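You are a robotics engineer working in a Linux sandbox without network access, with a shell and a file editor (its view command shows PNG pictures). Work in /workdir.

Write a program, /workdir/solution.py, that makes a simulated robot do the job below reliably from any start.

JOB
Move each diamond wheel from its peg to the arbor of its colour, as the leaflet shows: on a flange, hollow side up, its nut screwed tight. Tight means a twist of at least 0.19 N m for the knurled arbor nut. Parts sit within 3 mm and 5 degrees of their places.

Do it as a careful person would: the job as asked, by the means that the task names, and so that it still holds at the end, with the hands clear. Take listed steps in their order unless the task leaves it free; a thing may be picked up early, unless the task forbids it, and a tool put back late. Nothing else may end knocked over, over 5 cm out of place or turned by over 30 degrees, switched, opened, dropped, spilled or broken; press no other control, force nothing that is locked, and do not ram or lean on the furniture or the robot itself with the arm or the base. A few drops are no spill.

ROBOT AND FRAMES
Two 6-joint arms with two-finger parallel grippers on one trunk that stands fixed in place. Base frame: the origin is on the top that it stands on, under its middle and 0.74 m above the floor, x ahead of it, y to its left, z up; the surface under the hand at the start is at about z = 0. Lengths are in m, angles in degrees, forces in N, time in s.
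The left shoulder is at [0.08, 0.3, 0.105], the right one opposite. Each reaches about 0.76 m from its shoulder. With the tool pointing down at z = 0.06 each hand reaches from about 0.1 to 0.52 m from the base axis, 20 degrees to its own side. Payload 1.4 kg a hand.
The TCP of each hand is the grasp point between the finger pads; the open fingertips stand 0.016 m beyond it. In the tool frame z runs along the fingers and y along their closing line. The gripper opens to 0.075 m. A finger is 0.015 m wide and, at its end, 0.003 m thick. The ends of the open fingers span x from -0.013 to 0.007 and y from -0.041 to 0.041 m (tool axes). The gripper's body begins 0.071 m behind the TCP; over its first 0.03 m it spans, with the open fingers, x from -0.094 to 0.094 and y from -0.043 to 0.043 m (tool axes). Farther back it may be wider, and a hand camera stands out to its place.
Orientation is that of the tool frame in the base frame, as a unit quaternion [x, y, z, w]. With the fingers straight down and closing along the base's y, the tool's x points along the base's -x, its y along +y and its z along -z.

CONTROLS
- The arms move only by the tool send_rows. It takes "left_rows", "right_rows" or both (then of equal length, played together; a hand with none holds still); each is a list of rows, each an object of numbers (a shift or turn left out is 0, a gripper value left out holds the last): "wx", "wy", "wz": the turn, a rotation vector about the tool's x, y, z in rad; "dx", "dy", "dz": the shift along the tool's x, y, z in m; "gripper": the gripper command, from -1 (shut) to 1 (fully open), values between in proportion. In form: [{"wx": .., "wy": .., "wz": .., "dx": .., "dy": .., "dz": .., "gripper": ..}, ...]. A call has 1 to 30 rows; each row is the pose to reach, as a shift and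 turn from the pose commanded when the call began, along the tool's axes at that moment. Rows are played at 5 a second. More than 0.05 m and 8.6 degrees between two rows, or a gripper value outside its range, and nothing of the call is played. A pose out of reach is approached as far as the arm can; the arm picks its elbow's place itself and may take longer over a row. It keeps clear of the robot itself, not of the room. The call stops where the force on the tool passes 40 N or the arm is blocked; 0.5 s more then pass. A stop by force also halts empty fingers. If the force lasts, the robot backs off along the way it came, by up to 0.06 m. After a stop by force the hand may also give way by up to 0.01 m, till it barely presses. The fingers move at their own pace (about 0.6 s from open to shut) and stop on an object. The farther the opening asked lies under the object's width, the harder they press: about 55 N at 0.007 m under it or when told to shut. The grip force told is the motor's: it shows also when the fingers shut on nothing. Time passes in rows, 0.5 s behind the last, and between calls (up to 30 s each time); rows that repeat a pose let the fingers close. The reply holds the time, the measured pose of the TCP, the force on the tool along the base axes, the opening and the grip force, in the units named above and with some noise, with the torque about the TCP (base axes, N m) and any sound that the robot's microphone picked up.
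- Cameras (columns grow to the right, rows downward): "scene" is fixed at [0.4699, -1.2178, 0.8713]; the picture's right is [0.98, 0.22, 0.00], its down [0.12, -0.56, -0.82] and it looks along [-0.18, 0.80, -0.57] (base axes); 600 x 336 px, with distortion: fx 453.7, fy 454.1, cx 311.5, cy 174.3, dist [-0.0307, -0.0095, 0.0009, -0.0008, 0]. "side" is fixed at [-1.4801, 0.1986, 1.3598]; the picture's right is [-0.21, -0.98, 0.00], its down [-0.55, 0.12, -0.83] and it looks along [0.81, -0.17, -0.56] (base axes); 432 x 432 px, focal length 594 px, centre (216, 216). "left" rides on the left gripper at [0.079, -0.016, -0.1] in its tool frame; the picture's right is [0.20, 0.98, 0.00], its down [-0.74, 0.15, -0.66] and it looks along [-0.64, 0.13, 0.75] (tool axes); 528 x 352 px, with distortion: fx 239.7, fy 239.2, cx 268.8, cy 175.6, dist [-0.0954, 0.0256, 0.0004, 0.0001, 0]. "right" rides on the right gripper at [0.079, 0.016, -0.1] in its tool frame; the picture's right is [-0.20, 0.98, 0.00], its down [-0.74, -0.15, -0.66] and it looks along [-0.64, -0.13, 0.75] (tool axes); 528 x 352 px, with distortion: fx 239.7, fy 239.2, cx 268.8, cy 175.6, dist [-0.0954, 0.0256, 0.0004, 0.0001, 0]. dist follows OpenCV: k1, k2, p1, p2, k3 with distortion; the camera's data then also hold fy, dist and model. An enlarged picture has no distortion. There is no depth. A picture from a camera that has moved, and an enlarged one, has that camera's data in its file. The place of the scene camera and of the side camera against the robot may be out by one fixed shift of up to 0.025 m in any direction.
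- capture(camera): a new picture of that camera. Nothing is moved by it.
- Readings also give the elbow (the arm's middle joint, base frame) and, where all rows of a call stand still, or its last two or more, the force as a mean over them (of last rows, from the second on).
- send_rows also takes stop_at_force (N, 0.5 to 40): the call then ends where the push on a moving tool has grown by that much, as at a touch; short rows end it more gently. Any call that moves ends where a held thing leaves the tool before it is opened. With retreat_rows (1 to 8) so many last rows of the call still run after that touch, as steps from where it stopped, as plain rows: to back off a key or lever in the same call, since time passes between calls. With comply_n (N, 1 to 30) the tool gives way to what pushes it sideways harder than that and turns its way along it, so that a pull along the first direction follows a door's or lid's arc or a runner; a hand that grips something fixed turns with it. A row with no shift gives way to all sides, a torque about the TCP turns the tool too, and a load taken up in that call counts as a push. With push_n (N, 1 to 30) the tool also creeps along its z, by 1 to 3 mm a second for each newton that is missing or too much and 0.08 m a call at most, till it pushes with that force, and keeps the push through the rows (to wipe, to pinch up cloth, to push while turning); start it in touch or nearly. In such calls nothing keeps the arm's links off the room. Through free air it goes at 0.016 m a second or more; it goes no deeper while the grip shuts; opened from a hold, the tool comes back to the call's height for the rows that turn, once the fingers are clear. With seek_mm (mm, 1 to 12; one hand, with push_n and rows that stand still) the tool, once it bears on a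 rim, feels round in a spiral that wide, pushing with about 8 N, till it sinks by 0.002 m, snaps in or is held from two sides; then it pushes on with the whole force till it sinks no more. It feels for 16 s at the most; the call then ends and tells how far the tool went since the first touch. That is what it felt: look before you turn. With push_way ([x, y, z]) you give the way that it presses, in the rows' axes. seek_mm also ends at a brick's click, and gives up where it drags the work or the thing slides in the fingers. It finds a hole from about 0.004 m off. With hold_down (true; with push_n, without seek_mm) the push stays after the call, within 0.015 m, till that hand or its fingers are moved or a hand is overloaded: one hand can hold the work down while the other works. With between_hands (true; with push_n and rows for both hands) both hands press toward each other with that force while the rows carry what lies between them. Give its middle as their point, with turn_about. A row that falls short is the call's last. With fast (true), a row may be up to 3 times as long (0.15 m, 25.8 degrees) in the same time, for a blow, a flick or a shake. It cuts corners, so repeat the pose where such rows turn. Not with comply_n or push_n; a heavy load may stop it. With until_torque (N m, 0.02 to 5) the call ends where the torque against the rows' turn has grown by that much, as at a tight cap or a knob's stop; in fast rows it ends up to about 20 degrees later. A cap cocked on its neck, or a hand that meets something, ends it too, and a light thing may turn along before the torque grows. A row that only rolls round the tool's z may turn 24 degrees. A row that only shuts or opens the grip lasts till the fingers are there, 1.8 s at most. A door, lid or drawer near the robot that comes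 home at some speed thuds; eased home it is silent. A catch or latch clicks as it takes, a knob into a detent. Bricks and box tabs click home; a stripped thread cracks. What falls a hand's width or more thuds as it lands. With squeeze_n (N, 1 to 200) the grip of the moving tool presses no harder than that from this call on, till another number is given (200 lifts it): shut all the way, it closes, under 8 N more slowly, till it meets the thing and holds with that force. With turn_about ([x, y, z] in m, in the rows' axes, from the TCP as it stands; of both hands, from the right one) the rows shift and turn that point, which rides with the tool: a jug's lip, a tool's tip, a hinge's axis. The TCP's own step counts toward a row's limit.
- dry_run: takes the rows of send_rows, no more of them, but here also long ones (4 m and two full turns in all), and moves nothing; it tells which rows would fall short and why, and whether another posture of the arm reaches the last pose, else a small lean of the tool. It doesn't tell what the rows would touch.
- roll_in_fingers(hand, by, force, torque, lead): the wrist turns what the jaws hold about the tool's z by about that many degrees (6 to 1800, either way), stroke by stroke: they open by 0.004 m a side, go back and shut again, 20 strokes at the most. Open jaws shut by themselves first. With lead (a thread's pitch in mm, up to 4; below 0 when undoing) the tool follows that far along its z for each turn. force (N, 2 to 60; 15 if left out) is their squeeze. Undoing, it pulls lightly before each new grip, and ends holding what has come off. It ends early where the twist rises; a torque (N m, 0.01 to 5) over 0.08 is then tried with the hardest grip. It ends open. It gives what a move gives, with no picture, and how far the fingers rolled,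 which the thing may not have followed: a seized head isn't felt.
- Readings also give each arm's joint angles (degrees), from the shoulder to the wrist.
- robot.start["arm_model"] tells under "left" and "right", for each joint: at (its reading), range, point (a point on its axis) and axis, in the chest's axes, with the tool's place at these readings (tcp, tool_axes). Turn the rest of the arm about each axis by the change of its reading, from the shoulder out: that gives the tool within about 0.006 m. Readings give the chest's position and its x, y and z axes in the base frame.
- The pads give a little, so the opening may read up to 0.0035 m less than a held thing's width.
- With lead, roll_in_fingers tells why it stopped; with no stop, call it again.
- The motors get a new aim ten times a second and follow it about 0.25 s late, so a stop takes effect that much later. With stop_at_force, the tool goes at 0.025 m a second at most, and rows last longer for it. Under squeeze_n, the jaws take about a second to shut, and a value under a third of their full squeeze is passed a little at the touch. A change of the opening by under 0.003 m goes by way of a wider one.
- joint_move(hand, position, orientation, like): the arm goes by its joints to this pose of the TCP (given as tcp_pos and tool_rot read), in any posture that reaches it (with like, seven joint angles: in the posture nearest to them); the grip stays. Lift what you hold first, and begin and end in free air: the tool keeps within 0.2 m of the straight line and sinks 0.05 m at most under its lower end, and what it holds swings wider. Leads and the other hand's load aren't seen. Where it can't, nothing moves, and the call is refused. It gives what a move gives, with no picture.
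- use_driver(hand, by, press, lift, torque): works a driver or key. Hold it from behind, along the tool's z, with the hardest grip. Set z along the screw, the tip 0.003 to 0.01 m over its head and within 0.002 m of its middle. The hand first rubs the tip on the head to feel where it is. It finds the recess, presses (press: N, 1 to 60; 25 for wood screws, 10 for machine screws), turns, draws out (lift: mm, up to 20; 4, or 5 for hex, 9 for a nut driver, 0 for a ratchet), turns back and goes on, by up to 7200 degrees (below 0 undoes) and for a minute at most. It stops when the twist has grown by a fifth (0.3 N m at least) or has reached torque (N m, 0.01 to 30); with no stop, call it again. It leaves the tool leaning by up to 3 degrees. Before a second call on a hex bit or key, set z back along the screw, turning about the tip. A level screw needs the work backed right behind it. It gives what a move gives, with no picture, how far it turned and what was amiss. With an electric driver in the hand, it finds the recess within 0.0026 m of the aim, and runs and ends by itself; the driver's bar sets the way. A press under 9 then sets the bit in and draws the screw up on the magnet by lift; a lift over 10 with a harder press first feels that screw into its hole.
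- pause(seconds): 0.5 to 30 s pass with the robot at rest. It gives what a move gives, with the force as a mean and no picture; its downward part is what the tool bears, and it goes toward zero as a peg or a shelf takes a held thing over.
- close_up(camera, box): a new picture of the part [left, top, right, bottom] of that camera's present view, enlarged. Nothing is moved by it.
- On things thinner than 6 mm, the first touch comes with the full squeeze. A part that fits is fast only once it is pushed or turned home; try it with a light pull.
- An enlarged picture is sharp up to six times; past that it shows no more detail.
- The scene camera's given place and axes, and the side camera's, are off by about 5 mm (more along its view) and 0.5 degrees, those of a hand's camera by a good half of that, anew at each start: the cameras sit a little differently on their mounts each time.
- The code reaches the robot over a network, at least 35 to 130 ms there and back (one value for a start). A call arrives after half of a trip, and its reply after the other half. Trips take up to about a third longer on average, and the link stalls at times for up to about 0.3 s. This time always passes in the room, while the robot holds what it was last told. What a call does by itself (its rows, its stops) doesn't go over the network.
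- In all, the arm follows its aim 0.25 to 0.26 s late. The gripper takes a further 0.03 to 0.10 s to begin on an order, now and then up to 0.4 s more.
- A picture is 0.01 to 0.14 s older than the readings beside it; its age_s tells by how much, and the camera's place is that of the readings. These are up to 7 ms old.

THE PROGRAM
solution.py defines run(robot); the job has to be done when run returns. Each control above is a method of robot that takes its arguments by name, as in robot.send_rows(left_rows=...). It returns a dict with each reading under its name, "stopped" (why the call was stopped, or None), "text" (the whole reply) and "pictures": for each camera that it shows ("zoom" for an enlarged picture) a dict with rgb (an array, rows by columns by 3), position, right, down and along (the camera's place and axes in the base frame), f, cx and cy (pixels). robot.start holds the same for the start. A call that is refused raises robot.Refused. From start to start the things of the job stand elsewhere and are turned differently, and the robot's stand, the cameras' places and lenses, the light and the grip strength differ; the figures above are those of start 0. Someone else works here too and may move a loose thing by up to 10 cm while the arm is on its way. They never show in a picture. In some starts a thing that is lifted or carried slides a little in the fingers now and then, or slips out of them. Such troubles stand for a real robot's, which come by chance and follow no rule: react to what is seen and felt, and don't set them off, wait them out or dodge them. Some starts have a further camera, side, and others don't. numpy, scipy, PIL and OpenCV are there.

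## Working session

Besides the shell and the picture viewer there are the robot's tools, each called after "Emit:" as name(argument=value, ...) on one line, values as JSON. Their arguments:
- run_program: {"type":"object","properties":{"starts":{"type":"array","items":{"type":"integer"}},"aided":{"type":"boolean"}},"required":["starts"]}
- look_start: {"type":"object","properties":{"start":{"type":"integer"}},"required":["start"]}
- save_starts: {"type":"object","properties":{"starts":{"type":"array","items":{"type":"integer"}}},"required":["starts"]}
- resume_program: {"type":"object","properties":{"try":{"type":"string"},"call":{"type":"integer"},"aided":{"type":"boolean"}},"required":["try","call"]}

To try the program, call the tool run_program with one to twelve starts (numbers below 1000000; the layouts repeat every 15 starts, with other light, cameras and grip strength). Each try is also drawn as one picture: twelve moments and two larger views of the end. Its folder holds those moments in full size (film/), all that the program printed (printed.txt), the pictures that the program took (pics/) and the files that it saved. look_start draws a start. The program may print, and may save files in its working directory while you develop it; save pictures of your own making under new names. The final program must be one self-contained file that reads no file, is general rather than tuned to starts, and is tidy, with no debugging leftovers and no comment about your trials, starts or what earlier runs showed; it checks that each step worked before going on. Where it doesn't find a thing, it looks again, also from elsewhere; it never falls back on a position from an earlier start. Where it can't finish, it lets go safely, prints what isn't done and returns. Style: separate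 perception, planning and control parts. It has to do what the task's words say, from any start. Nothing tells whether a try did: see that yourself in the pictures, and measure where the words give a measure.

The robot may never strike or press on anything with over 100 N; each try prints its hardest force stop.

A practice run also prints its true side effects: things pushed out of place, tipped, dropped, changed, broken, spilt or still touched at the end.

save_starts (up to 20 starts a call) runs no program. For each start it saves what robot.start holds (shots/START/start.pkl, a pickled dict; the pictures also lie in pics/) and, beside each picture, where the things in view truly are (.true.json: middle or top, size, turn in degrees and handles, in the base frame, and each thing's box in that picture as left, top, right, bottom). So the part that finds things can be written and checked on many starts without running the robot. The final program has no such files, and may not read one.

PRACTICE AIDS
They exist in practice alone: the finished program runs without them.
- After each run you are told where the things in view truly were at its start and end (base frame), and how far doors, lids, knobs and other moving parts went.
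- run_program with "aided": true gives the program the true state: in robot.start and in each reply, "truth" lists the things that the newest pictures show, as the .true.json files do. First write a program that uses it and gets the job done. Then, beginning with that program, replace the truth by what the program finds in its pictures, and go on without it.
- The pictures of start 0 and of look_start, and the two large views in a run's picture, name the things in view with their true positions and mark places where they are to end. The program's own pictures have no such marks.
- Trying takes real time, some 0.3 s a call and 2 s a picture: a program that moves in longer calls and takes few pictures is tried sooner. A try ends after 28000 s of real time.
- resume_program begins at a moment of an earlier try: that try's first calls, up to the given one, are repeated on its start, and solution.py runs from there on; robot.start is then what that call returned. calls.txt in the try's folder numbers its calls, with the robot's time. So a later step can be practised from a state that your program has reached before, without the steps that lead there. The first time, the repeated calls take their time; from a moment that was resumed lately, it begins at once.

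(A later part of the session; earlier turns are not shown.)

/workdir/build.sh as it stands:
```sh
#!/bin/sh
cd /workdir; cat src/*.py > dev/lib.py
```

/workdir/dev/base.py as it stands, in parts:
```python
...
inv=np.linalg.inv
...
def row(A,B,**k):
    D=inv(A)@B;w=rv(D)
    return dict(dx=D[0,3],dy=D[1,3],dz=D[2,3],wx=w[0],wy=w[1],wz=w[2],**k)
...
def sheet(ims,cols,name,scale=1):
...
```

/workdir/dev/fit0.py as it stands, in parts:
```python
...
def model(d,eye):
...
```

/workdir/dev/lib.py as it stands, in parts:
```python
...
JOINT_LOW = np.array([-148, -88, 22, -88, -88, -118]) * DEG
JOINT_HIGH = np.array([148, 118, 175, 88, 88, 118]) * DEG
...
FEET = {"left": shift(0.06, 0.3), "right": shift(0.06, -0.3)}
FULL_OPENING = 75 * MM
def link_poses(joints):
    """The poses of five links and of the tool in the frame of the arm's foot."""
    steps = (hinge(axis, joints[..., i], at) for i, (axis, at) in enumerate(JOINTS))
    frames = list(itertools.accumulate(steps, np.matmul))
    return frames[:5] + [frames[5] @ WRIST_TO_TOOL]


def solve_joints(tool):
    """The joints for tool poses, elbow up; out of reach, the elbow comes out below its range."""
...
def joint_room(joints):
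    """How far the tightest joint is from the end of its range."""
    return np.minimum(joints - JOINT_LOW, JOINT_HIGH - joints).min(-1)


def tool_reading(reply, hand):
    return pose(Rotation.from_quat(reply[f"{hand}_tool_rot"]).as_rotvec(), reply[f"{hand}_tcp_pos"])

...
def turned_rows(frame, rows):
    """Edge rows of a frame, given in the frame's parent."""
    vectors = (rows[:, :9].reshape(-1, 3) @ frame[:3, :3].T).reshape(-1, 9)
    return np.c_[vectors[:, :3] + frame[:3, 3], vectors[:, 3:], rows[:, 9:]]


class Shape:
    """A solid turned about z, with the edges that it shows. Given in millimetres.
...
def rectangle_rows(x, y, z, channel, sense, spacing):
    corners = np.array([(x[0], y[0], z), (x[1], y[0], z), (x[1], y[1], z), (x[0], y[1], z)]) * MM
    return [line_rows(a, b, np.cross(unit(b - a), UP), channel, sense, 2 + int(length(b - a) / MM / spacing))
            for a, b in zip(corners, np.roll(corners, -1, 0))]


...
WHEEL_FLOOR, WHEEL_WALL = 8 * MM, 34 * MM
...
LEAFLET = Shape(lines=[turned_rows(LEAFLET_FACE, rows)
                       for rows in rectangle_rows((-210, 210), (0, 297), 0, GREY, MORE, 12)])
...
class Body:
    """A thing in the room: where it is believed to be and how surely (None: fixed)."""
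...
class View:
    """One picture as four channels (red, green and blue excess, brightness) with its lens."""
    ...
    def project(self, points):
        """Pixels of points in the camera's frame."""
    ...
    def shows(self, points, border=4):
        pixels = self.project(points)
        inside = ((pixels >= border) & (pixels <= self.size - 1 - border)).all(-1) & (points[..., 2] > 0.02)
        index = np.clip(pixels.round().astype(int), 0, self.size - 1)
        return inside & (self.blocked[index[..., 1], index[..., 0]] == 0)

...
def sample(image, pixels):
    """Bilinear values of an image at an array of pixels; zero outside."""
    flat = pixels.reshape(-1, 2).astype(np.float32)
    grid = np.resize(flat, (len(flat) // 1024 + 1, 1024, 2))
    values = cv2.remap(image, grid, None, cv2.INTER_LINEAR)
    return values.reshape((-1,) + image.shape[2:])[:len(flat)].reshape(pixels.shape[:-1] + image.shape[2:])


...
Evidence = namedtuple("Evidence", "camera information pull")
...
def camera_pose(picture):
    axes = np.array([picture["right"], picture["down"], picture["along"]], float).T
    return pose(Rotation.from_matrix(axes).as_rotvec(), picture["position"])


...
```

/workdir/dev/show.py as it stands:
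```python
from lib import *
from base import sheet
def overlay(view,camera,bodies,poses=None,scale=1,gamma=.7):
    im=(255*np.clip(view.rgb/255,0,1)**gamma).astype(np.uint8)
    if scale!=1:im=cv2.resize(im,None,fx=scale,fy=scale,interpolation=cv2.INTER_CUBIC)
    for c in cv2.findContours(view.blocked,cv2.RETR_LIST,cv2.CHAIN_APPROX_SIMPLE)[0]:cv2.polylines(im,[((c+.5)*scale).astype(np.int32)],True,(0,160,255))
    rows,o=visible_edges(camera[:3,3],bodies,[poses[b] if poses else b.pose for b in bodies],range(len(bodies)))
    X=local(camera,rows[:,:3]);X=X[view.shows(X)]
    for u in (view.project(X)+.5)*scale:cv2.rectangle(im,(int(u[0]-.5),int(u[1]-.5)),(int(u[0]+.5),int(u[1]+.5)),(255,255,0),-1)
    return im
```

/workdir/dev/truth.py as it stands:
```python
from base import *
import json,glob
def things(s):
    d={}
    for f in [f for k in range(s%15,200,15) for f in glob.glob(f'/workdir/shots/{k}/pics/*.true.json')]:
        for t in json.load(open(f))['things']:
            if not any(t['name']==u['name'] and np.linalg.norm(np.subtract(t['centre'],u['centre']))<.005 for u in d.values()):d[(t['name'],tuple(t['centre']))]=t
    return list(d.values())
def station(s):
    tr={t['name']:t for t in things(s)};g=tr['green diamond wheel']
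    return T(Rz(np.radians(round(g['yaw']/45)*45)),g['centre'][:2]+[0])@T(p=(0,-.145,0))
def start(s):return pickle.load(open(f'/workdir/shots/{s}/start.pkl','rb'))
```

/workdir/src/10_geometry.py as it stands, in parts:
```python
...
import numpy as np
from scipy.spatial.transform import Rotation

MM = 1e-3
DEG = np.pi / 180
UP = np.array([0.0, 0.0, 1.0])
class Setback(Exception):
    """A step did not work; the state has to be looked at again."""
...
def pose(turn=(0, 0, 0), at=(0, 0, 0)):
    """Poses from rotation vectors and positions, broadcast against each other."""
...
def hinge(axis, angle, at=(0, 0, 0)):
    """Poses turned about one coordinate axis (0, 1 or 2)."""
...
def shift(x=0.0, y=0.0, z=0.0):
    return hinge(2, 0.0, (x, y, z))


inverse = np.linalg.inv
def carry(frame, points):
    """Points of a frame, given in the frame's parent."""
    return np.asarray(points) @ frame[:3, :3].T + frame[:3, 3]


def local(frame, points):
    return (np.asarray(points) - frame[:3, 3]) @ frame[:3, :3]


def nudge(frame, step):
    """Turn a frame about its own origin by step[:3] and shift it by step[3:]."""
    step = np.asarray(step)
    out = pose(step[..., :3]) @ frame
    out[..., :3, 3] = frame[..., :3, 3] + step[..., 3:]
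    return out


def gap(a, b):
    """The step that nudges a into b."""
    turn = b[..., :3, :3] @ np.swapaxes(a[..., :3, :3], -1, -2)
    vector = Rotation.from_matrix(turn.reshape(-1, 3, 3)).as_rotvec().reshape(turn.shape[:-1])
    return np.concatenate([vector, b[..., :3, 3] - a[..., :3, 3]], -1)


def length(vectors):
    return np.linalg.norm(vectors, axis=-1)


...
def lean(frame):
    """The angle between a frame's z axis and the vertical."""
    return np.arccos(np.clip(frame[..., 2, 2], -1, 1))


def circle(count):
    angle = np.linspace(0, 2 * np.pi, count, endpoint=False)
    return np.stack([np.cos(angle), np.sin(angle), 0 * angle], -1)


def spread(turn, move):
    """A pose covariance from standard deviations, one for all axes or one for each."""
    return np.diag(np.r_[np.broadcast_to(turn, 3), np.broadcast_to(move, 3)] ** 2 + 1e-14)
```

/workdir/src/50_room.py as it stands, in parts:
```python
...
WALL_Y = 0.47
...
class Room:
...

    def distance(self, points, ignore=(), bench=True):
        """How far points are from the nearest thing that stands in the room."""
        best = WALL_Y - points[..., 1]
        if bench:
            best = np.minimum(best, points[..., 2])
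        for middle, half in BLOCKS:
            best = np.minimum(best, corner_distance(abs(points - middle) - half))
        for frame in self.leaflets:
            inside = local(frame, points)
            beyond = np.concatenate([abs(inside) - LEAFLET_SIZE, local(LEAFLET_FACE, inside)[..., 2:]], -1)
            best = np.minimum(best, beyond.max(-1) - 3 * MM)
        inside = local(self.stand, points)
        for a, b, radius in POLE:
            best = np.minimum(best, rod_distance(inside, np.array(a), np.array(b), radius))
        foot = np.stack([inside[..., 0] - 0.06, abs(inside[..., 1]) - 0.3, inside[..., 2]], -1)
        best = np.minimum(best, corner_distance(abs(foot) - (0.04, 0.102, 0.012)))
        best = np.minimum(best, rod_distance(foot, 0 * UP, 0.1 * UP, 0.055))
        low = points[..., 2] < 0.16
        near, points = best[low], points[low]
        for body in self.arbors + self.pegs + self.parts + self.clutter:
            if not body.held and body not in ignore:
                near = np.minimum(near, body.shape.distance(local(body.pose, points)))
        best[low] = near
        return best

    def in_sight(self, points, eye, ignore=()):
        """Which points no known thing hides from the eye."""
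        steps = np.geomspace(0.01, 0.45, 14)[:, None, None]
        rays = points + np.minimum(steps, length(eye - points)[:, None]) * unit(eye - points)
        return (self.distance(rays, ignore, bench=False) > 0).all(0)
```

```bash
cd /workdir; cat > src/40_calibration.py <<'EOF'

# ------------------------------------------------- perception: where the arms truly are

class Calibration:
    """Where an arm's links truly are for what its motors read, learnt from its camera.

    The unknowns, six of each: the foot's pose, the joints' zeros, how they give under
    their motors, how they sag, and the camera's pose on the gripper.
    """

    USUAL = np.r_[np.zeros(12), (-0.5, -0.04, -0.02, -0.05, -0.13, -0.1),
                  np.array((0, 0.27, 0.3, 0.7, 0.4, 0)) * DEG, np.zeros(6)]
    DOUBT = np.r_[np.array((0.6, 0.6, 1.5)) * DEG, np.array((18, 18, 9)) * MM,
                  np.array((0.2, 0.7, 0.7, 2.5, 2.5, 2.5)) * DEG, (0.25, 0.05, 0.05, 0.07, 0.1, 0.1),
                  np.full(6, 0.3 * DEG), np.full(3, 0.2 * DEG), np.full(3, 2 * MM)]
    UNMODELLED = spread(0.12 * DEG, 0.4 * MM)

    def __init__(self, foot, mount):
        self.foot, self.mount = foot, mount
        self.values, self.cov = self.USUAL.copy(), np.diag(self.DOUBT ** 2)
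        self.sightings = []          # (motor readings, trail, evidence); no readings: a look at the fingers
        self.latest = np.eye(4)      # what the newest picture showed beyond the model

    @staticmethod
    def sag(joints):
        slopes = np.cumsum(joints[..., 1:4], -1)
        side = np.sin(joints[..., 4:5]) * np.cos(slopes[..., 2:])
        return np.concatenate([0 * side, np.sin(slopes - (0, 0.24, 0)), side, 0 * side], -1)

    def joints(self, reading, trail, values=None):
        """The joints as the links feel them, while the motors trail their command."""
        values = self.values if values is None else values
        most = np.array((0.6, 3, 3, 3, 2, 2)) * DEG
        return reading + values[..., 12:18] * np.clip(trail, -most, most)

    def links(self, joints, values=None):
        foot = self.latest @ self.foot if values is None else self.foot
        values = self.values if values is None else values
        bent = joints + values[..., 6:12] + values[..., 18:24] * self.sag(joints)
        return [foot @ pose(values[..., :3], values[..., 3:6]) @ link for link in link_poses(bent)]

    def tool(self, joints):
        return self.links(joints)[-1]

    def lens(self, values=None):
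        """The camera's pose in the tool's frame."""
        return nudge(self.mount, (self.values if values is None else values)[..., 24:])

    def joints_for(self, tool):
        bent = solve_joints(inverse(self.latest @ self.foot @ pose(self.values[:3], self.values[3:6])) @ tool)
        joints = bent - self.values[6:12]
        return joints - self.values[18:24] * self.sag(joints - self.values[18:24] * self.sag(joints))

    def cameras(self, reading, trail):
        """The camera's pose under the present unknowns, and its slopes along each of them."""
        values = self.values + np.vstack([np.zeros(30), 1e-5 * np.eye(30)])
        poses = self.lens(values)
        if reading is not None:
            poses = self.links(self.joints(reading, trail, values), values)[-1] @ poses
        return poses[0], gap(poses[0], poses[1:]).T / 1e-5

    def expect(self, reading, trail):
        """The camera's pose and its covariance."""
        camera, slope = self.cameras(reading, trail)
        return camera, slope @ self.cov @ slope.T + self.UNMODELLED

    def learn(self, reading, trail, evidence):
        blur = inverse(np.eye(6) + evidence.information @ self.UNMODELLED)
        self.sightings.append((reading, trail, Evidence(evidence.camera, blur @ evidence.information, blur @ evidence.pull)))
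        for _ in range(3 if len(self.sightings) < 16 else 1):
            information, pull = np.diag(self.DOUBT ** -2.0), (self.USUAL - self.values) / self.DOUBT ** 2
            for *motors, (seen, weight, push) in self.sightings:
                camera, slope = self.cameras(*motors)
                miss = gap(camera, seen)
                surprise = miss @ inverse(np.eye(6) + weight @ slope @ self.cov @ slope.T) @ weight @ miss
                trust = 1 / (1 + max(surprise, 0) / 25)
                information += trust * slope.T @ weight @ slope
                pull += trust * slope.T @ (weight @ miss + push)
            self.cov = inverse(information)
            self.values = self.values + self.cov @ pull
        if reading is not None:
            self.latest = evidence.camera @ inverse(self.cameras(reading, trail)[0])
EOF
cat > src/55_motion.py <<'EOF'

# ------------------------------------------------------------------- planning: motions

# Balls (x, y, z, radius) in millimetres that cover a finger, from its inner face, and the gripper.
FINGER_BALLS = np.array([(x, y, z, r) for z, y, r, xs in (
    (13.3, 1.5, 2.2, (-4, 0, 4.3)), (6, 2, 3.5, (-9, -3, 3.5)), (-4, 2.5, 5, (-15, -6, 2.5)),
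    (-17, 4, 7.5, (-26, -13, 1)), (-34, 8, 12, (-40, -21, -2)), (-56, 11, 18, (-58, -32, -7))) for x in xs])
PALM_BALLS = np.array([(x, y, -94, 33) for x in (-70, -28) for y in (-20, 20)]
                      + [(-44, 0, -128, 40), (-44, 0, -166, 46), (5, 0, -118, 18), (45, 0, -112, 18)])
CLEAR = 12 * MM                      # kept free round the arm while it travels
CRUISE = 58 * MM                     # above anything that lies loose on the bench


def spaced(corners, step):
    """Joints along a chain of corners, at most that far apart."""
    parts = [np.linspace(a, b, 2 + int(abs(b - a).max() / step))[1:] for a, b in zip(corners, corners[1:])]
    return np.vstack([corners[0]] + parts)


def travel(a, b):
    """Roughly how far the hand goes between two postures."""
    return length((a - b) * (0.35, 0.3, 0.25, 0.15, 0.12, 0.05))


class Mover:
    """Finds free postures and routes for one arm."""

    def __init__(self, room, model):
        self.room, self.model = room, model
        self.other_arm = np.zeros((0, 3)), np.zeros(0)

    def hand_balls(self, opening, load=None):
        """Centres in the tool's frame and radii; load is a held part with its pose in that frame."""
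        balls = [FINGER_BALLS * (1, side, 1, 1) * MM + (0, side * opening / 2, 0, 0) for side in (1, -1)]
        balls += [PALM_BALLS * MM, np.r_[carry(self.model.mount, (0, 0, -0.012)), 0.026]]
        for _, radius, bottom, top in load[0].shape.tubes if load else ():
            skin = np.vstack([circle(12) * radius + UP * bottom, circle(12) * radius + UP * top,
                              circle(4) * radius / 2 + UP * bottom])
            balls.append(np.c_[carry(load[1], skin), np.zeros(len(skin))])
        balls = np.vstack(balls)
        return balls[:, :3], balls[:, 3]

    def balls(self, joints, hand):
        """Balls that cover the arm in the room; those of the hand come last."""
        links = self.model.links(joints)
        shoulder, elbow, wrist, knuckle = (link[..., :3, 3] for link in links[1:5])
        crook = elbow - 0.06 * links[2][..., :3, 0]
        rods = (shoulder, elbow, (0.3, 0.55, 0.8, 1)), (crook, wrist, (0.1, 0.35, 0.6, 0.8, 1)), (wrist, knuckle, (0.5,))
        arm = np.stack([a + t * (b - a) for a, b, along in rods for t in along], -2)
        held = hand[0] @ np.swapaxes(links[5][..., :3, :3], -1, -2) + links[5][..., None, :3, 3]
        return np.concatenate([arm, held], -2), np.r_[np.full(arm.shape[-2], 0.048), hand[1]]

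    def clearance(self, joints, hand, ignore=(), bench=0.0):
        """For each posture, the least room round the arm; the bench counts as lower by that much."""
        centres, radii = self.balls(joints, hand)
        room = np.minimum(self.room.distance(centres, ignore), centres[..., 2] + bench)
        others, sizes = self.other_arm
        near = length(others - centres.reshape(-1, 3)[::len(radii) // 3, None]).min(0, initial=9) < 0.35
        for centre, size in zip(others[near], sizes[near]):
            room = np.minimum(room, length(centres - centre) - size - 0.015)
        own = length(centres[..., 10:, None, :] - centres[..., None, :3, :]).min(-1) - 0.05
        room[..., 10:] = np.minimum(room[..., 10:], own)
        return (room - radii).min(-1)

    def lifted(self, joints):
        """Postures with the hand raised from this one."""
        tool = self.model.tool(joints)
        across = self.model.links(joints)[1][:3, 1]
        tries = [nudge(tool, np.r_[-tilt * DEG * across, 0, 0, rise])
                 for rise in (0.025, 0.05, 0.085) for tilt in (0, 10, 22)]
        return self.model.joints_for(np.array(tries))

    def route(self, start, goal, hand, ignore=()):
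        """Corners of a short way between two postures that keeps clear and high, or None."""
        random = np.random.default_rng(0)
        ends = np.vstack([self.lifted(start), self.lifted(goal)])
        ends = np.vstack([start, goal, ends[joint_room(ends) > 2 * DEG]])
        mix = random.random((220, 1))
        more = ends[random.integers(len(ends), size=220)] * mix + ends[random.integers(len(ends), size=220)] * (1 - mix)
        more += random.normal((0, -8, 0, -6, 0, 0), (12, 12, 12, 12, 5, 25), (220, 6)) * DEG * 2 * random.random((220, 1))
        more = more[joint_room(more) > 2 * DEG]
        nodes = np.vstack([ends, more[self.clearance(more, hand, ignore) > 2 * CLEAR]])
        tight = np.minimum(self.clearance(nodes[:2], hand, ignore), CLEAR) - 1.5 * MM
        cost = travel(nodes[:, None], nodes) + 0.03
        checked = np.zeros(cost.shape, bool)
        for _ in range(150):
            reached, before = dijkstra(cost, indices=1, return_predecessors=True)
            if reached[0] > 100:
                return None
            way = [0]
            while way[-1] != 1:
                way.append(before[way[-1]])
            legs = [(a, b) for a, b in zip(way, way[1:]) if not checked[a, b]]
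            if not legs:
                return nodes[way]
            for a, b in legs:
                checked[a, b] = checked[b, a] = True
                cost[a, b] = cost[b, a] = cost[a, b] + self.toll(nodes[[a, b]], nodes[:2], tight, hand, ignore)
        reached, before = dijkstra(np.where(checked, cost, 1000), indices=1, return_predecessors=True)
        way = [0]
        while way[-1] != 1:
            way.append(before[way[-1]])
        return nodes[way] if reached[0] < 100 else None

    def toll(self, leg, ends, tight, hand, ignore):
        """The extra cost of a leg for going low or near things; the route's ends may be tight."""
        joints = spaced(leg, 2 * DEG)
        room = self.clearance(joints, hand, ignore)
        needed = np.minimum((tight + 0.25 * travel(joints[:, None], ends)).min(1), CLEAR)
        if (room < needed).any():
            return 1000
        centres, radii = self.balls(joints, hand)
        low = (centres[..., 2] - radii).min(-1) < CRUISE
        sideways = length(np.diff(centres[:, 10, :2], axis=0))
        return sideways @ (4 * low[1:] + 3 * np.clip(2 - room[1:] / CLEAR, 0, 1))
EOF
cat > src/60_grips.py <<'EOF'

# --------------------------------------------------------------------- planning: grips

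Grip = namedtuple("Grip", "hold width opening tilt")     # hold: the part's pose in the tool's frame
Reach = namedtuple("Reach", "cost grip place opening joints")
Transfer = namedtuple("Transfer", "cost arm pick put")
PICK_RISE = 32 * MM
HOVER = 13 * MM                      # of a held part over a stud


def grips_of(part):
    """The ways to hold a part, with the tool tilted about its closing line."""
    most = 130 if part.kind == "nut" else 55
    grips = []
    for tilt in np.arange(-most, most + 1, 5) * DEG:
        if part.kind == "wheel":
            touches = [((0, side * WHEEL_WALL / MM, 20.5), (-2, 0, 8), 7, 24) for side in (1, -1)]
        elif part.kind == "flange":
            touches = [((0, 0, 3 + 6.2 * abs(np.sin(tilt)) + 4.8 * np.cos(tilt)), (0, 0, 10.5), 50, 75)]
        else:
            touches = [((0, 0, 35), (0, 0, 4), 38, 62)]
        grips += [Grip(hinge(1, np.pi + tilt, np.array(pad) * MM) @ shift(*-np.array(spot) * MM), width * MM, opening * MM, tilt)
                  for spot, pad, width, opening in touches]
    return sorted(grips, key=lambda grip: abs(grip.tilt))


def reaches(mover, grip, place, rise, ignore=(), spare=2 * MM):
    """The ways for the hand to come straight down on a part at a place, best first.

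    The part is round, so that any turn of it about its own axis will do.
    """
    places = place @ hinge(2, np.arange(0, 360, 7.5) * DEG)
    tools = places @ inverse(grip.hold)
    steps = np.array([shift(z=height) for height in np.linspace(0, rise, 3)])
    joints = mover.model.joints_for(steps @ tools[:, None])
    slack = joint_room(joints).min(1)
    usable = np.flatnonzero((slack > 2.5 * DEG) & (tools[:, 2, 2] < -0.4) & (abs(tools[:, 2, 1]) < 0.45))
    found = {}
    for share in (0.4, 0.65, 1):
        opening = grip.width + share * (grip.opening - grip.width)
        room = mover.clearance(joints[usable], mover.hand_balls(opening), ignore, 8 * MM).min(1) if len(usable) else usable
        for i, free in zip(usable, room):
            cost = (3 * (1 + tools[i, 2, 2]) + 0.5 * abs(grip.tilt) + 4 * abs(tools[i, 2, 1]) + 0.1 * joints[i, 0, 5] ** 2
                    + max(0, 1 - slack[i] / (8 * DEG)) + 2 * max(0, 1 - free / (10 * MM)) + (1 - share) ** 2 * 2)
            if free > spare and cost < found.get(i, (np.inf,))[0]:
                found[i] = Reach(cost, grip, places[i], opening, joints[i, -1])
        usable = usable[room > spare]
    return sorted(found.values(), key=lambda reach: reach.cost)


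def plan_transfer(arm, part, source, target, rise, grips):
    """The best way for one arm to take a part at one pose and to put it down at another, or None."""
    best = None
    for grip in grips:
        if best and best.cost < abs(grip.tilt) + (6 * (1 - np.cos(grip.tilt)) if lean(source) < 0.3 else 0):
            break
        picks = reaches(arm.mover, grip, source, PICK_RISE, [part])
        puts = reaches(arm.mover, grip, target, rise, [part]) if picks else []
        if puts and (best is None or picks[0].cost + puts[0].cost < best.cost):
            best = Transfer(picks[0].cost + puts[0].cost, arm, picks[0], puts[0])
    return best
EOF
cat > src/70_arm.py <<'EOF'

# ------------------------------------------------------------------- control: the arms

class Arm:
    """One arm: its readings, and moves that allow for the friction in its joints."""

    def __init__(self, robot, name, room):
        self.robot, self.name = robot, name
        mount = inverse(tool_reading(robot.start, name)) @ camera_pose(robot.start["pictures"][name])
        self.model = Calibration(room.stand @ FEET[name], mount)
        self.mover = Mover(room, self.model)
        # How far each motor's command leads the joint while it turns down, and up.
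        self.lead = np.array([(-0.5, -1.1, -1.1, -1.3, -1.05, -0.9), (0.5, 0.9, 0.9, 1.25, 1.05, 0.9)]) * DEG
        self.load = None             # the held part and its pose in the tool's frame
        self.read(robot.start)
        self.command, self.in_step = self.reading, False

    def read(self, reply):
        self.reading = solve_joints(inverse(FEET[self.name]) @ tool_reading(reply, self.name))
        self.opening = reply[f"{self.name}_gripper_width"]
        self.twist = np.dot(reply[f"{self.name}_moment"], tool_reading(reply, self.name)[:3, 2])
        return reply

    @property
    def trail(self):
        return self.command - self.reading

    @property
    def joints(self):
        return self.model.joints(self.reading, self.trail)

    @property
    def tool(self):
        return self.model.tool(self.joints)

    def relax(self):
        """Command the posture that the arm is in, so that rows have a known start."""
        joints = np.clip(self.reading, JOINT_LOW, JOINT_HIGH)
        tool = FEET[self.name] @ link_poses(joints)[-1]
        angles = joints / DEG * ((-1, 1, 1, 1, -1, -1) if self.name == "left" else 1) + (0, 0, 0, 0, 90, 0)
        self.read(self.robot.joint_move(
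            hand=self.name, position=tool[:3, 3].tolist(), like=np.insert(angles, 2, 0).tolist(),
            orientation=Rotation.from_matrix(tool[:3, :3]).as_quat().tolist()))
        self.command, self.in_step = joints, True

    def play(self, commands, opening=None, **options):
        """Send the motors through commanded postures. Gives why the arm stopped early, or None."""
        if not self.in_step:
            self.relax()
        commands = np.clip([self.command, *commands], JOINT_LOW, JOINT_HIGH)
        tools = link_poses(commands)[-1]
        steps = gap(tools[:-1], tools[1:])
        pieces = 1 + np.maximum(length(steps[:, :3]) / (8 * DEG), length(steps[:, 3:]) / 0.045).astype(int)
        commands = np.vstack([np.linspace(a, b, n + 1)[1:] for a, b, n in zip(commands, commands[1:], pieces)])
        grip = {} if opening is None else {"gripper": float(np.clip(2 * opening / FULL_OPENING - 1, -1, 1))}
        for batch in np.array_split(commands, -(-len(commands) // 30)):
            moves = gap(np.eye(4), inverse(link_poses(self.command)[-1]) @ link_poses(batch)[-1])
            rows = [dict(zip(("wx", "wy", "wz", "dx", "dy", "dz"), move.tolist()), **grip) for move in moves]
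            reply = self.read(self.robot.send_rows(**{f"{self.name}_rows": rows}, **options))
            self.command = batch[-1]
            if reply["stopped"] or "out of reach" in reply["text"]:
                self.in_step = False
                return reply["stopped"] or "out of reach"
        return None

    def led(self, path):
        """Commands that lead each joint along a path by what its friction takes."""
        if not self.in_step:
            self.relax()
        joints, commands = self.joints, [self.command]
        for wanted in path:
            turning = abs(wanted - joints) > 0.08 * DEG
            commands.append(np.where(turning, wanted + np.where(wanted > joints, *self.lead[::-1]), commands[-1]))
            joints = np.where(turning, wanted, joints)
        return commands[1:]

    def follow(self, corners, stride, opening=None, free=True):
        """Go through postures at up to that far a row. Free of contact, learn the friction."""
        path = spaced([self.joints, *corners], 0.5 * DEG)
        tools = self.model.tool(path)
        steps = gap(tools[:-1], tools[1:])
        covered = np.r_[0, np.cumsum(np.maximum(length(steps[:, 3:]), 0.25 * length(steps[:, :3])) + 1e-9)]
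        share = np.linspace(0, 1, 3 + int(1.5 * covered[-1] / stride))[1:]
        along = covered[-1] * share ** 2 * (3 - 2 * share)
        commands = self.led(np.stack([np.interp(along, covered, joint) for joint in path.T], -1))
        stopped = self.play(commands + commands[-1:] * 2, opening)
        if stopped:
            raise Setback(f"the {self.name} arm was stopped: {stopped}")
        error = path[-1] - self.joints
        for i in np.flatnonzero(abs(self.joints - path[0]) > 0.25 * DEG) if free else ():
            way = int(self.command[i] > path[-1, i])
            self.lead[way, i] += 0.5 * np.clip(error[i], -0.6 * DEG, 0.6 * DEG)

    def travel_to(self, joints, opening=None, ignore=()):
        hand = self.mover.hand_balls(max(self.opening, opening or 0), self.load)
        route = self.mover.route(self.joints, joints, hand, ignore)
        if route is None:
            raise Setback(f"the {self.name} arm finds no free way")
        self.follow(route[1:], 0.035, opening)

    def slide_to(self, tool, opening=None, free=True):
        """Take the tool along a straight line."""
        line = nudge(self.tool, np.linspace(0, 1, 9)[1:, None] * gap(self.tool, tool))
        joints = self.model.joints_for(line)
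        if joint_room(joints[-1]) < -2 * DEG:
            raise Setback(f"the {self.name} arm cannot reach")
        self.follow(joints, 0.009, opening, free)

    def trim(self, point, target, tolerance):
        """Bring a point of the tool's frame to a target, by the shoulder and the wrist alone."""
        for _ in range(5):
            miss = target - carry(self.tool, point)
            if length(miss * (1, 1, 0.7)) < tolerance:
                break
            picked = np.eye(6)[[1, 3, 4]]
            slope = np.array([carry(tool, point) for tool in self.model.tool(self.joints + 1e-4 * picked)])
            turns = np.linalg.solve((slope - carry(self.tool, point)).T / 1e-4, miss)
            self.follow([self.joints + np.clip(turns, -3 * DEG, 3 * DEG) @ picked], 0.005)

    def set_jaws(self, opening, **options):
        self.play([self.command] * 2, opening, **options)
EOF
sed -i 's/^import heapq\n//; /^import heapq/d; s/^from scipy.spatial.transform import Rotation/from scipy.sparse.csgraph import dijkstra\nfrom scipy.spatial.transform import Rotation/' src/10_geometry.py
python - <<'EOF'
p='src/50_room.py';s=open(p).read()
s=s.replace('''    def distance(self, points, ignore=(), bench=True):
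        """How far points are from the nearest thing that stands in the room."""
        best = WALL_Y - points[..., 1]
        if bench:
            best = np.minimum(best, points[..., 2])
''','''    def distance(self, points, ignore=()):
        """How far points are from the nearest thing that stands on the bench."""
        best = WALL_Y - points[..., 1]
''').replace(", ignore, bench=False)",", ignore)")
open(p,'w').write(s)
EOF
./build.sh
cat > t2.py <<'EOF'
import sys;sys.path.insert(0,'dev')
from truth import *
from show import *
from scipy.optimize import minimize
R=pickle.load(open('dev/R.pkl','rb'));ims=[]
for s in (0,3,7,9,11,16):
    st=start(s);room,cams=R[s];tl=[t for t in things(s) if 'leaflet' in t['name']][0]
    L=inv(station(s))@hinge(2,tl['yaw']*DEG,tl['centre'][:2]+[0]);V=View(st['pictures']['scene']);cam=cams['scene'][0]
    im=overlay(V,cam,[Body('l',LEAFLET,L)],None,2.5);c=(V.project(local(cam,carry(L,(0,0,.12))))*2.5).astype(int)
    im=np.pad(im,((300,300),(300,300),(0,0)));ims.append(im[c[1]+70:c[1]+530,c[0]+50:c[0]+550])
sheet(ims,3,'v/a.png')
EOF
python t2.py
```

```text
(no output)
```

View /workdir/v/a.png

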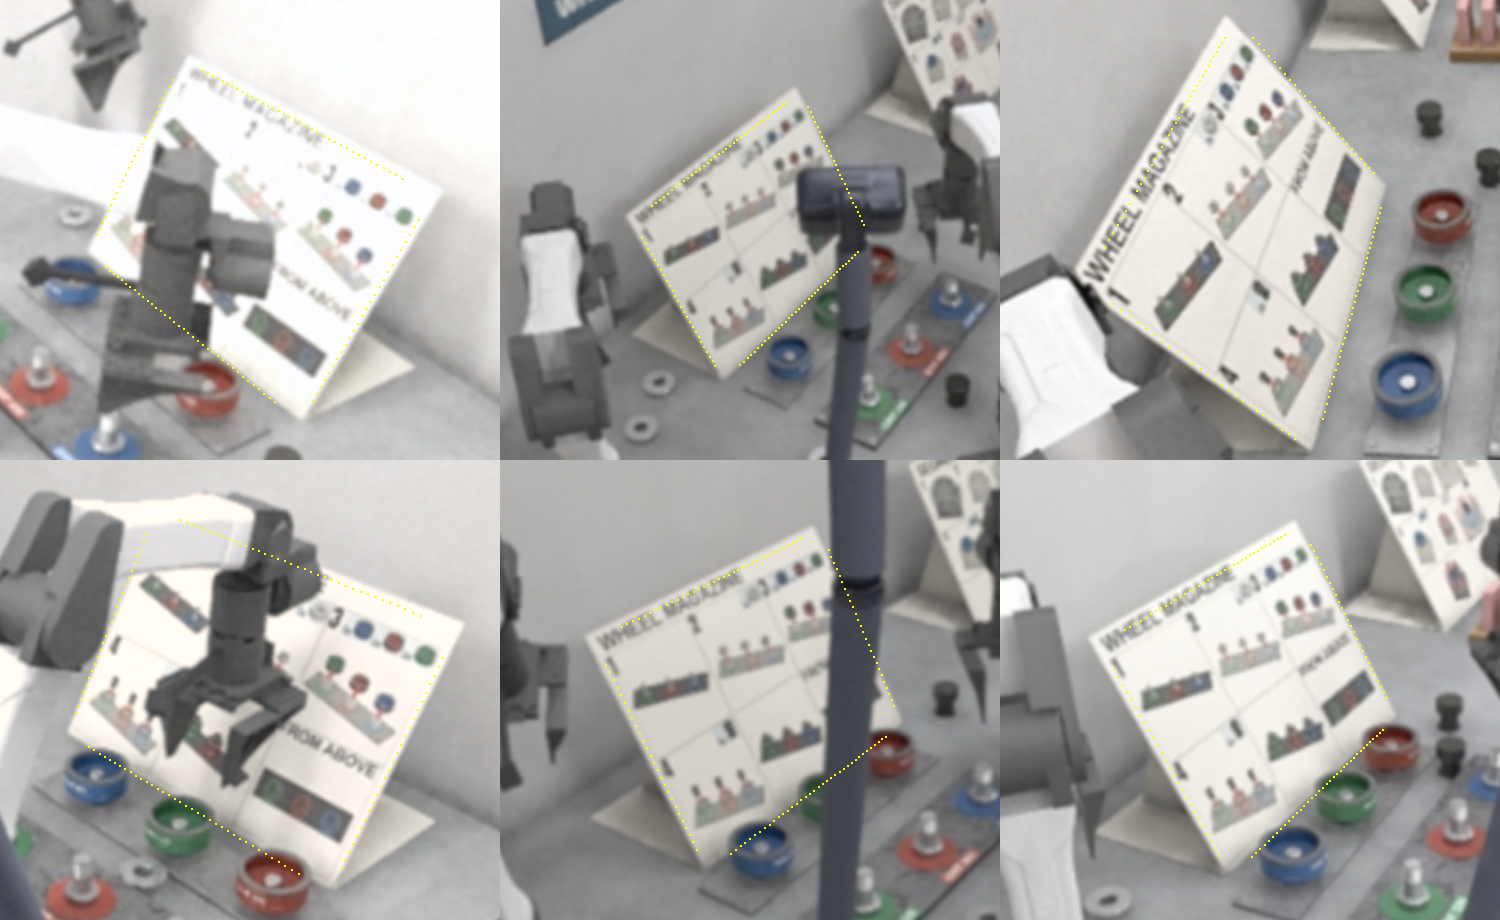

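```bash
cd /workdir; cat > t2.py <<'EOF'
import sys;sys.path.insert(0,'dev')
from truth import *
from show import *
import types
R=pickle.load(open('dev/R.pkl','rb'));ims=[]
for s in (0,3,7,9,11,16):
    st=start(s);room,cams=R[s];L=room.leaflets[0];V=View(st['pictures']['scene']);cam=cams['scene'][0]
    im=overlay(V,cam,[Body('l',LEAFLET,L),Body('b',Shape(lines=rectangle_rows((-210,210),(-96.5,96.5),0,3,0,20)),L)],None,2);c=(V.project(local(cam,carry(L,(0,-.1,.12))))*2).astype(int)
    room.stand=cam@inverse(camera_pose(st['pictures']['scene']))
    for h in('left','right'):
        a=Arm(types.SimpleNamespace(start=st),h,room)
        if h in cams:a.model.learn(a.reading,a.trail,Evidence(cams[h][0],inverse(cams[h][1]),np.zeros(6)))
        for x,r in zip(*a.mover.balls(a.joints,a.mover.hand_balls(.075))):
            X=local(cam,x);cv2.circle(im,tuple(np.int32((V.project(X)+.5)*2)),int(2*r*V.focal[0]/X[2]),(255,0,0))
    im=np.pad(im,((300,300),(300,300),(0,0)));ims.append(im[c[1]+70:c[1]+530,c[0]+50:c[0]+550])
sheet(ims,3,'v/a.png')
EOF
python t2.py
```

```text
(no output)
```

View /workdir/v/a.png

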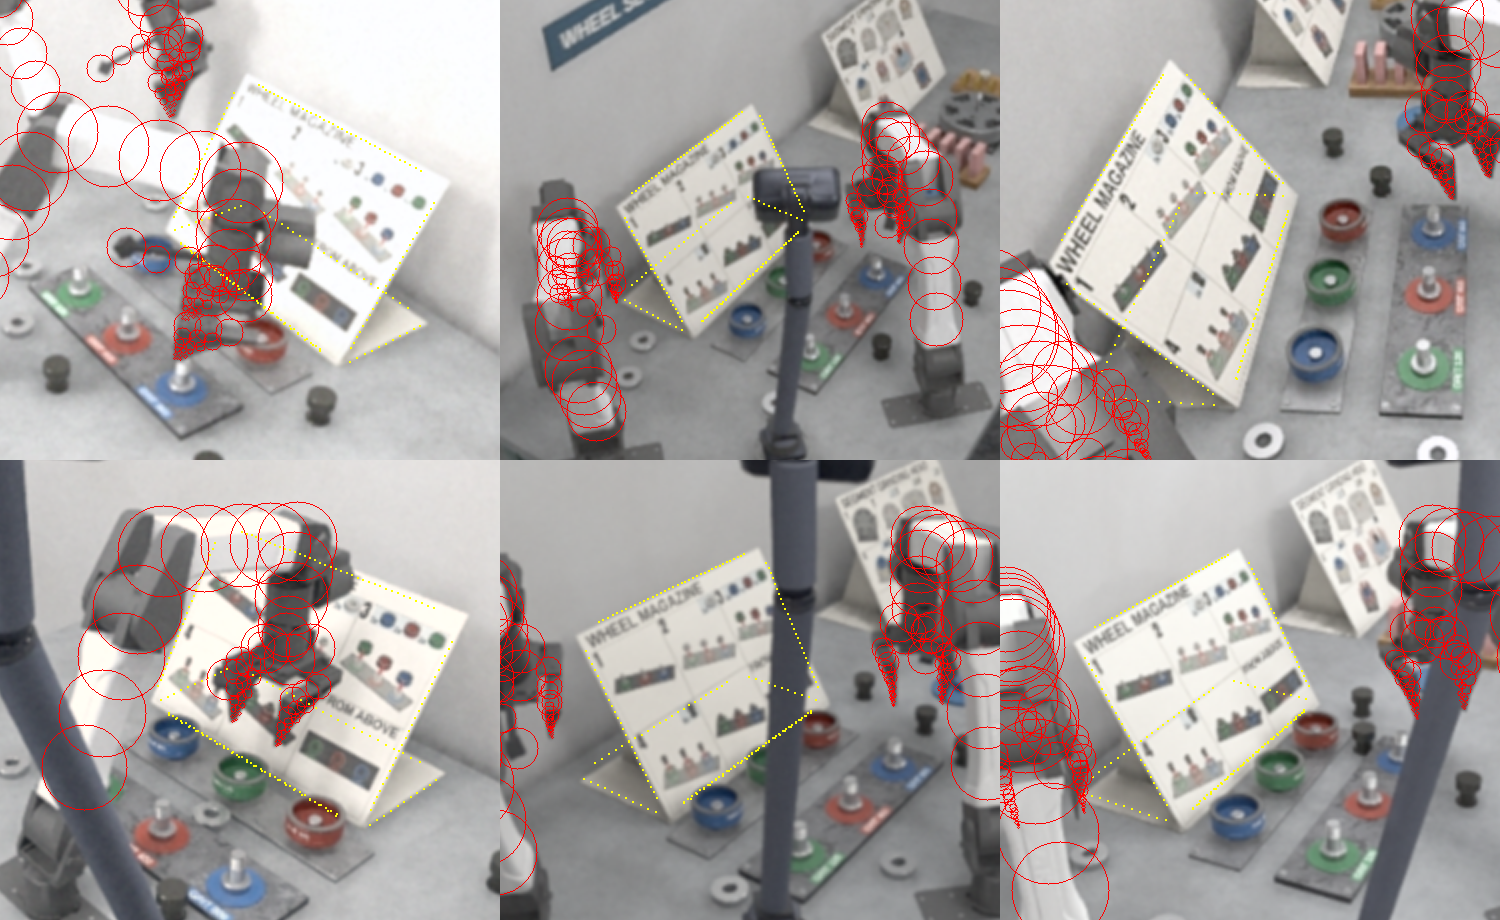

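```bash
cd /workdir; cat > t2.py <<'EOF'
import sys;sys.path.insert(0,'dev')
from truth import *
from show import *
from scipy.optimize import differential_evolution
R=pickle.load(open('dev/R.pkl','rb'));D=[]
for s in range(35):
    st=start(s);room,cams=R[s];tl=[t for t in things(s) if 'leaflet' in t['name']][0]
    L=inv(station(s))@hinge(2,tl['yaw']*DEG,tl['centre'][:2]+[0])
    for c in cams:
        if c=='side':continue
        V=View(st['pictures'][c]);D.append((V,np.log(V.channels[...,3]+5),inv(cams[c][0])@L))
def sc(p):
    F=hinge(0,p[1]*DEG,(p[4]*MM,p[0]*MM,p[3]*MM));rows=np.vstack([turned_rows(F,r) for r in rectangle_rows((-210,210),(0,p[2]),0,3,1,30)]);t=0
    for V,g,M in D:
        a,b=[carry(M,rows[:,:3]+k*rows[:,6:9]) for k in(-.003,.003)];t+=(np.clip(sample(g,V.project(a))-sample(g,V.project(b)),-.1,.4)*V.shows(b,8)).sum()
    return -t
r=differential_evolution(sc,[(-110,-60),(54,68),(280,330),(-2,12),(-10,10)],maxiter=25,popsize=8,seed=0,polish=False);print(r.x,r.fun,sc([-78,62,297,2.5,0]))
EOF
python t2.py
```

```text
[-96.0132  60.1652 303.6604   6.7666   0.2233] -691.467529296875 -278.2261
```

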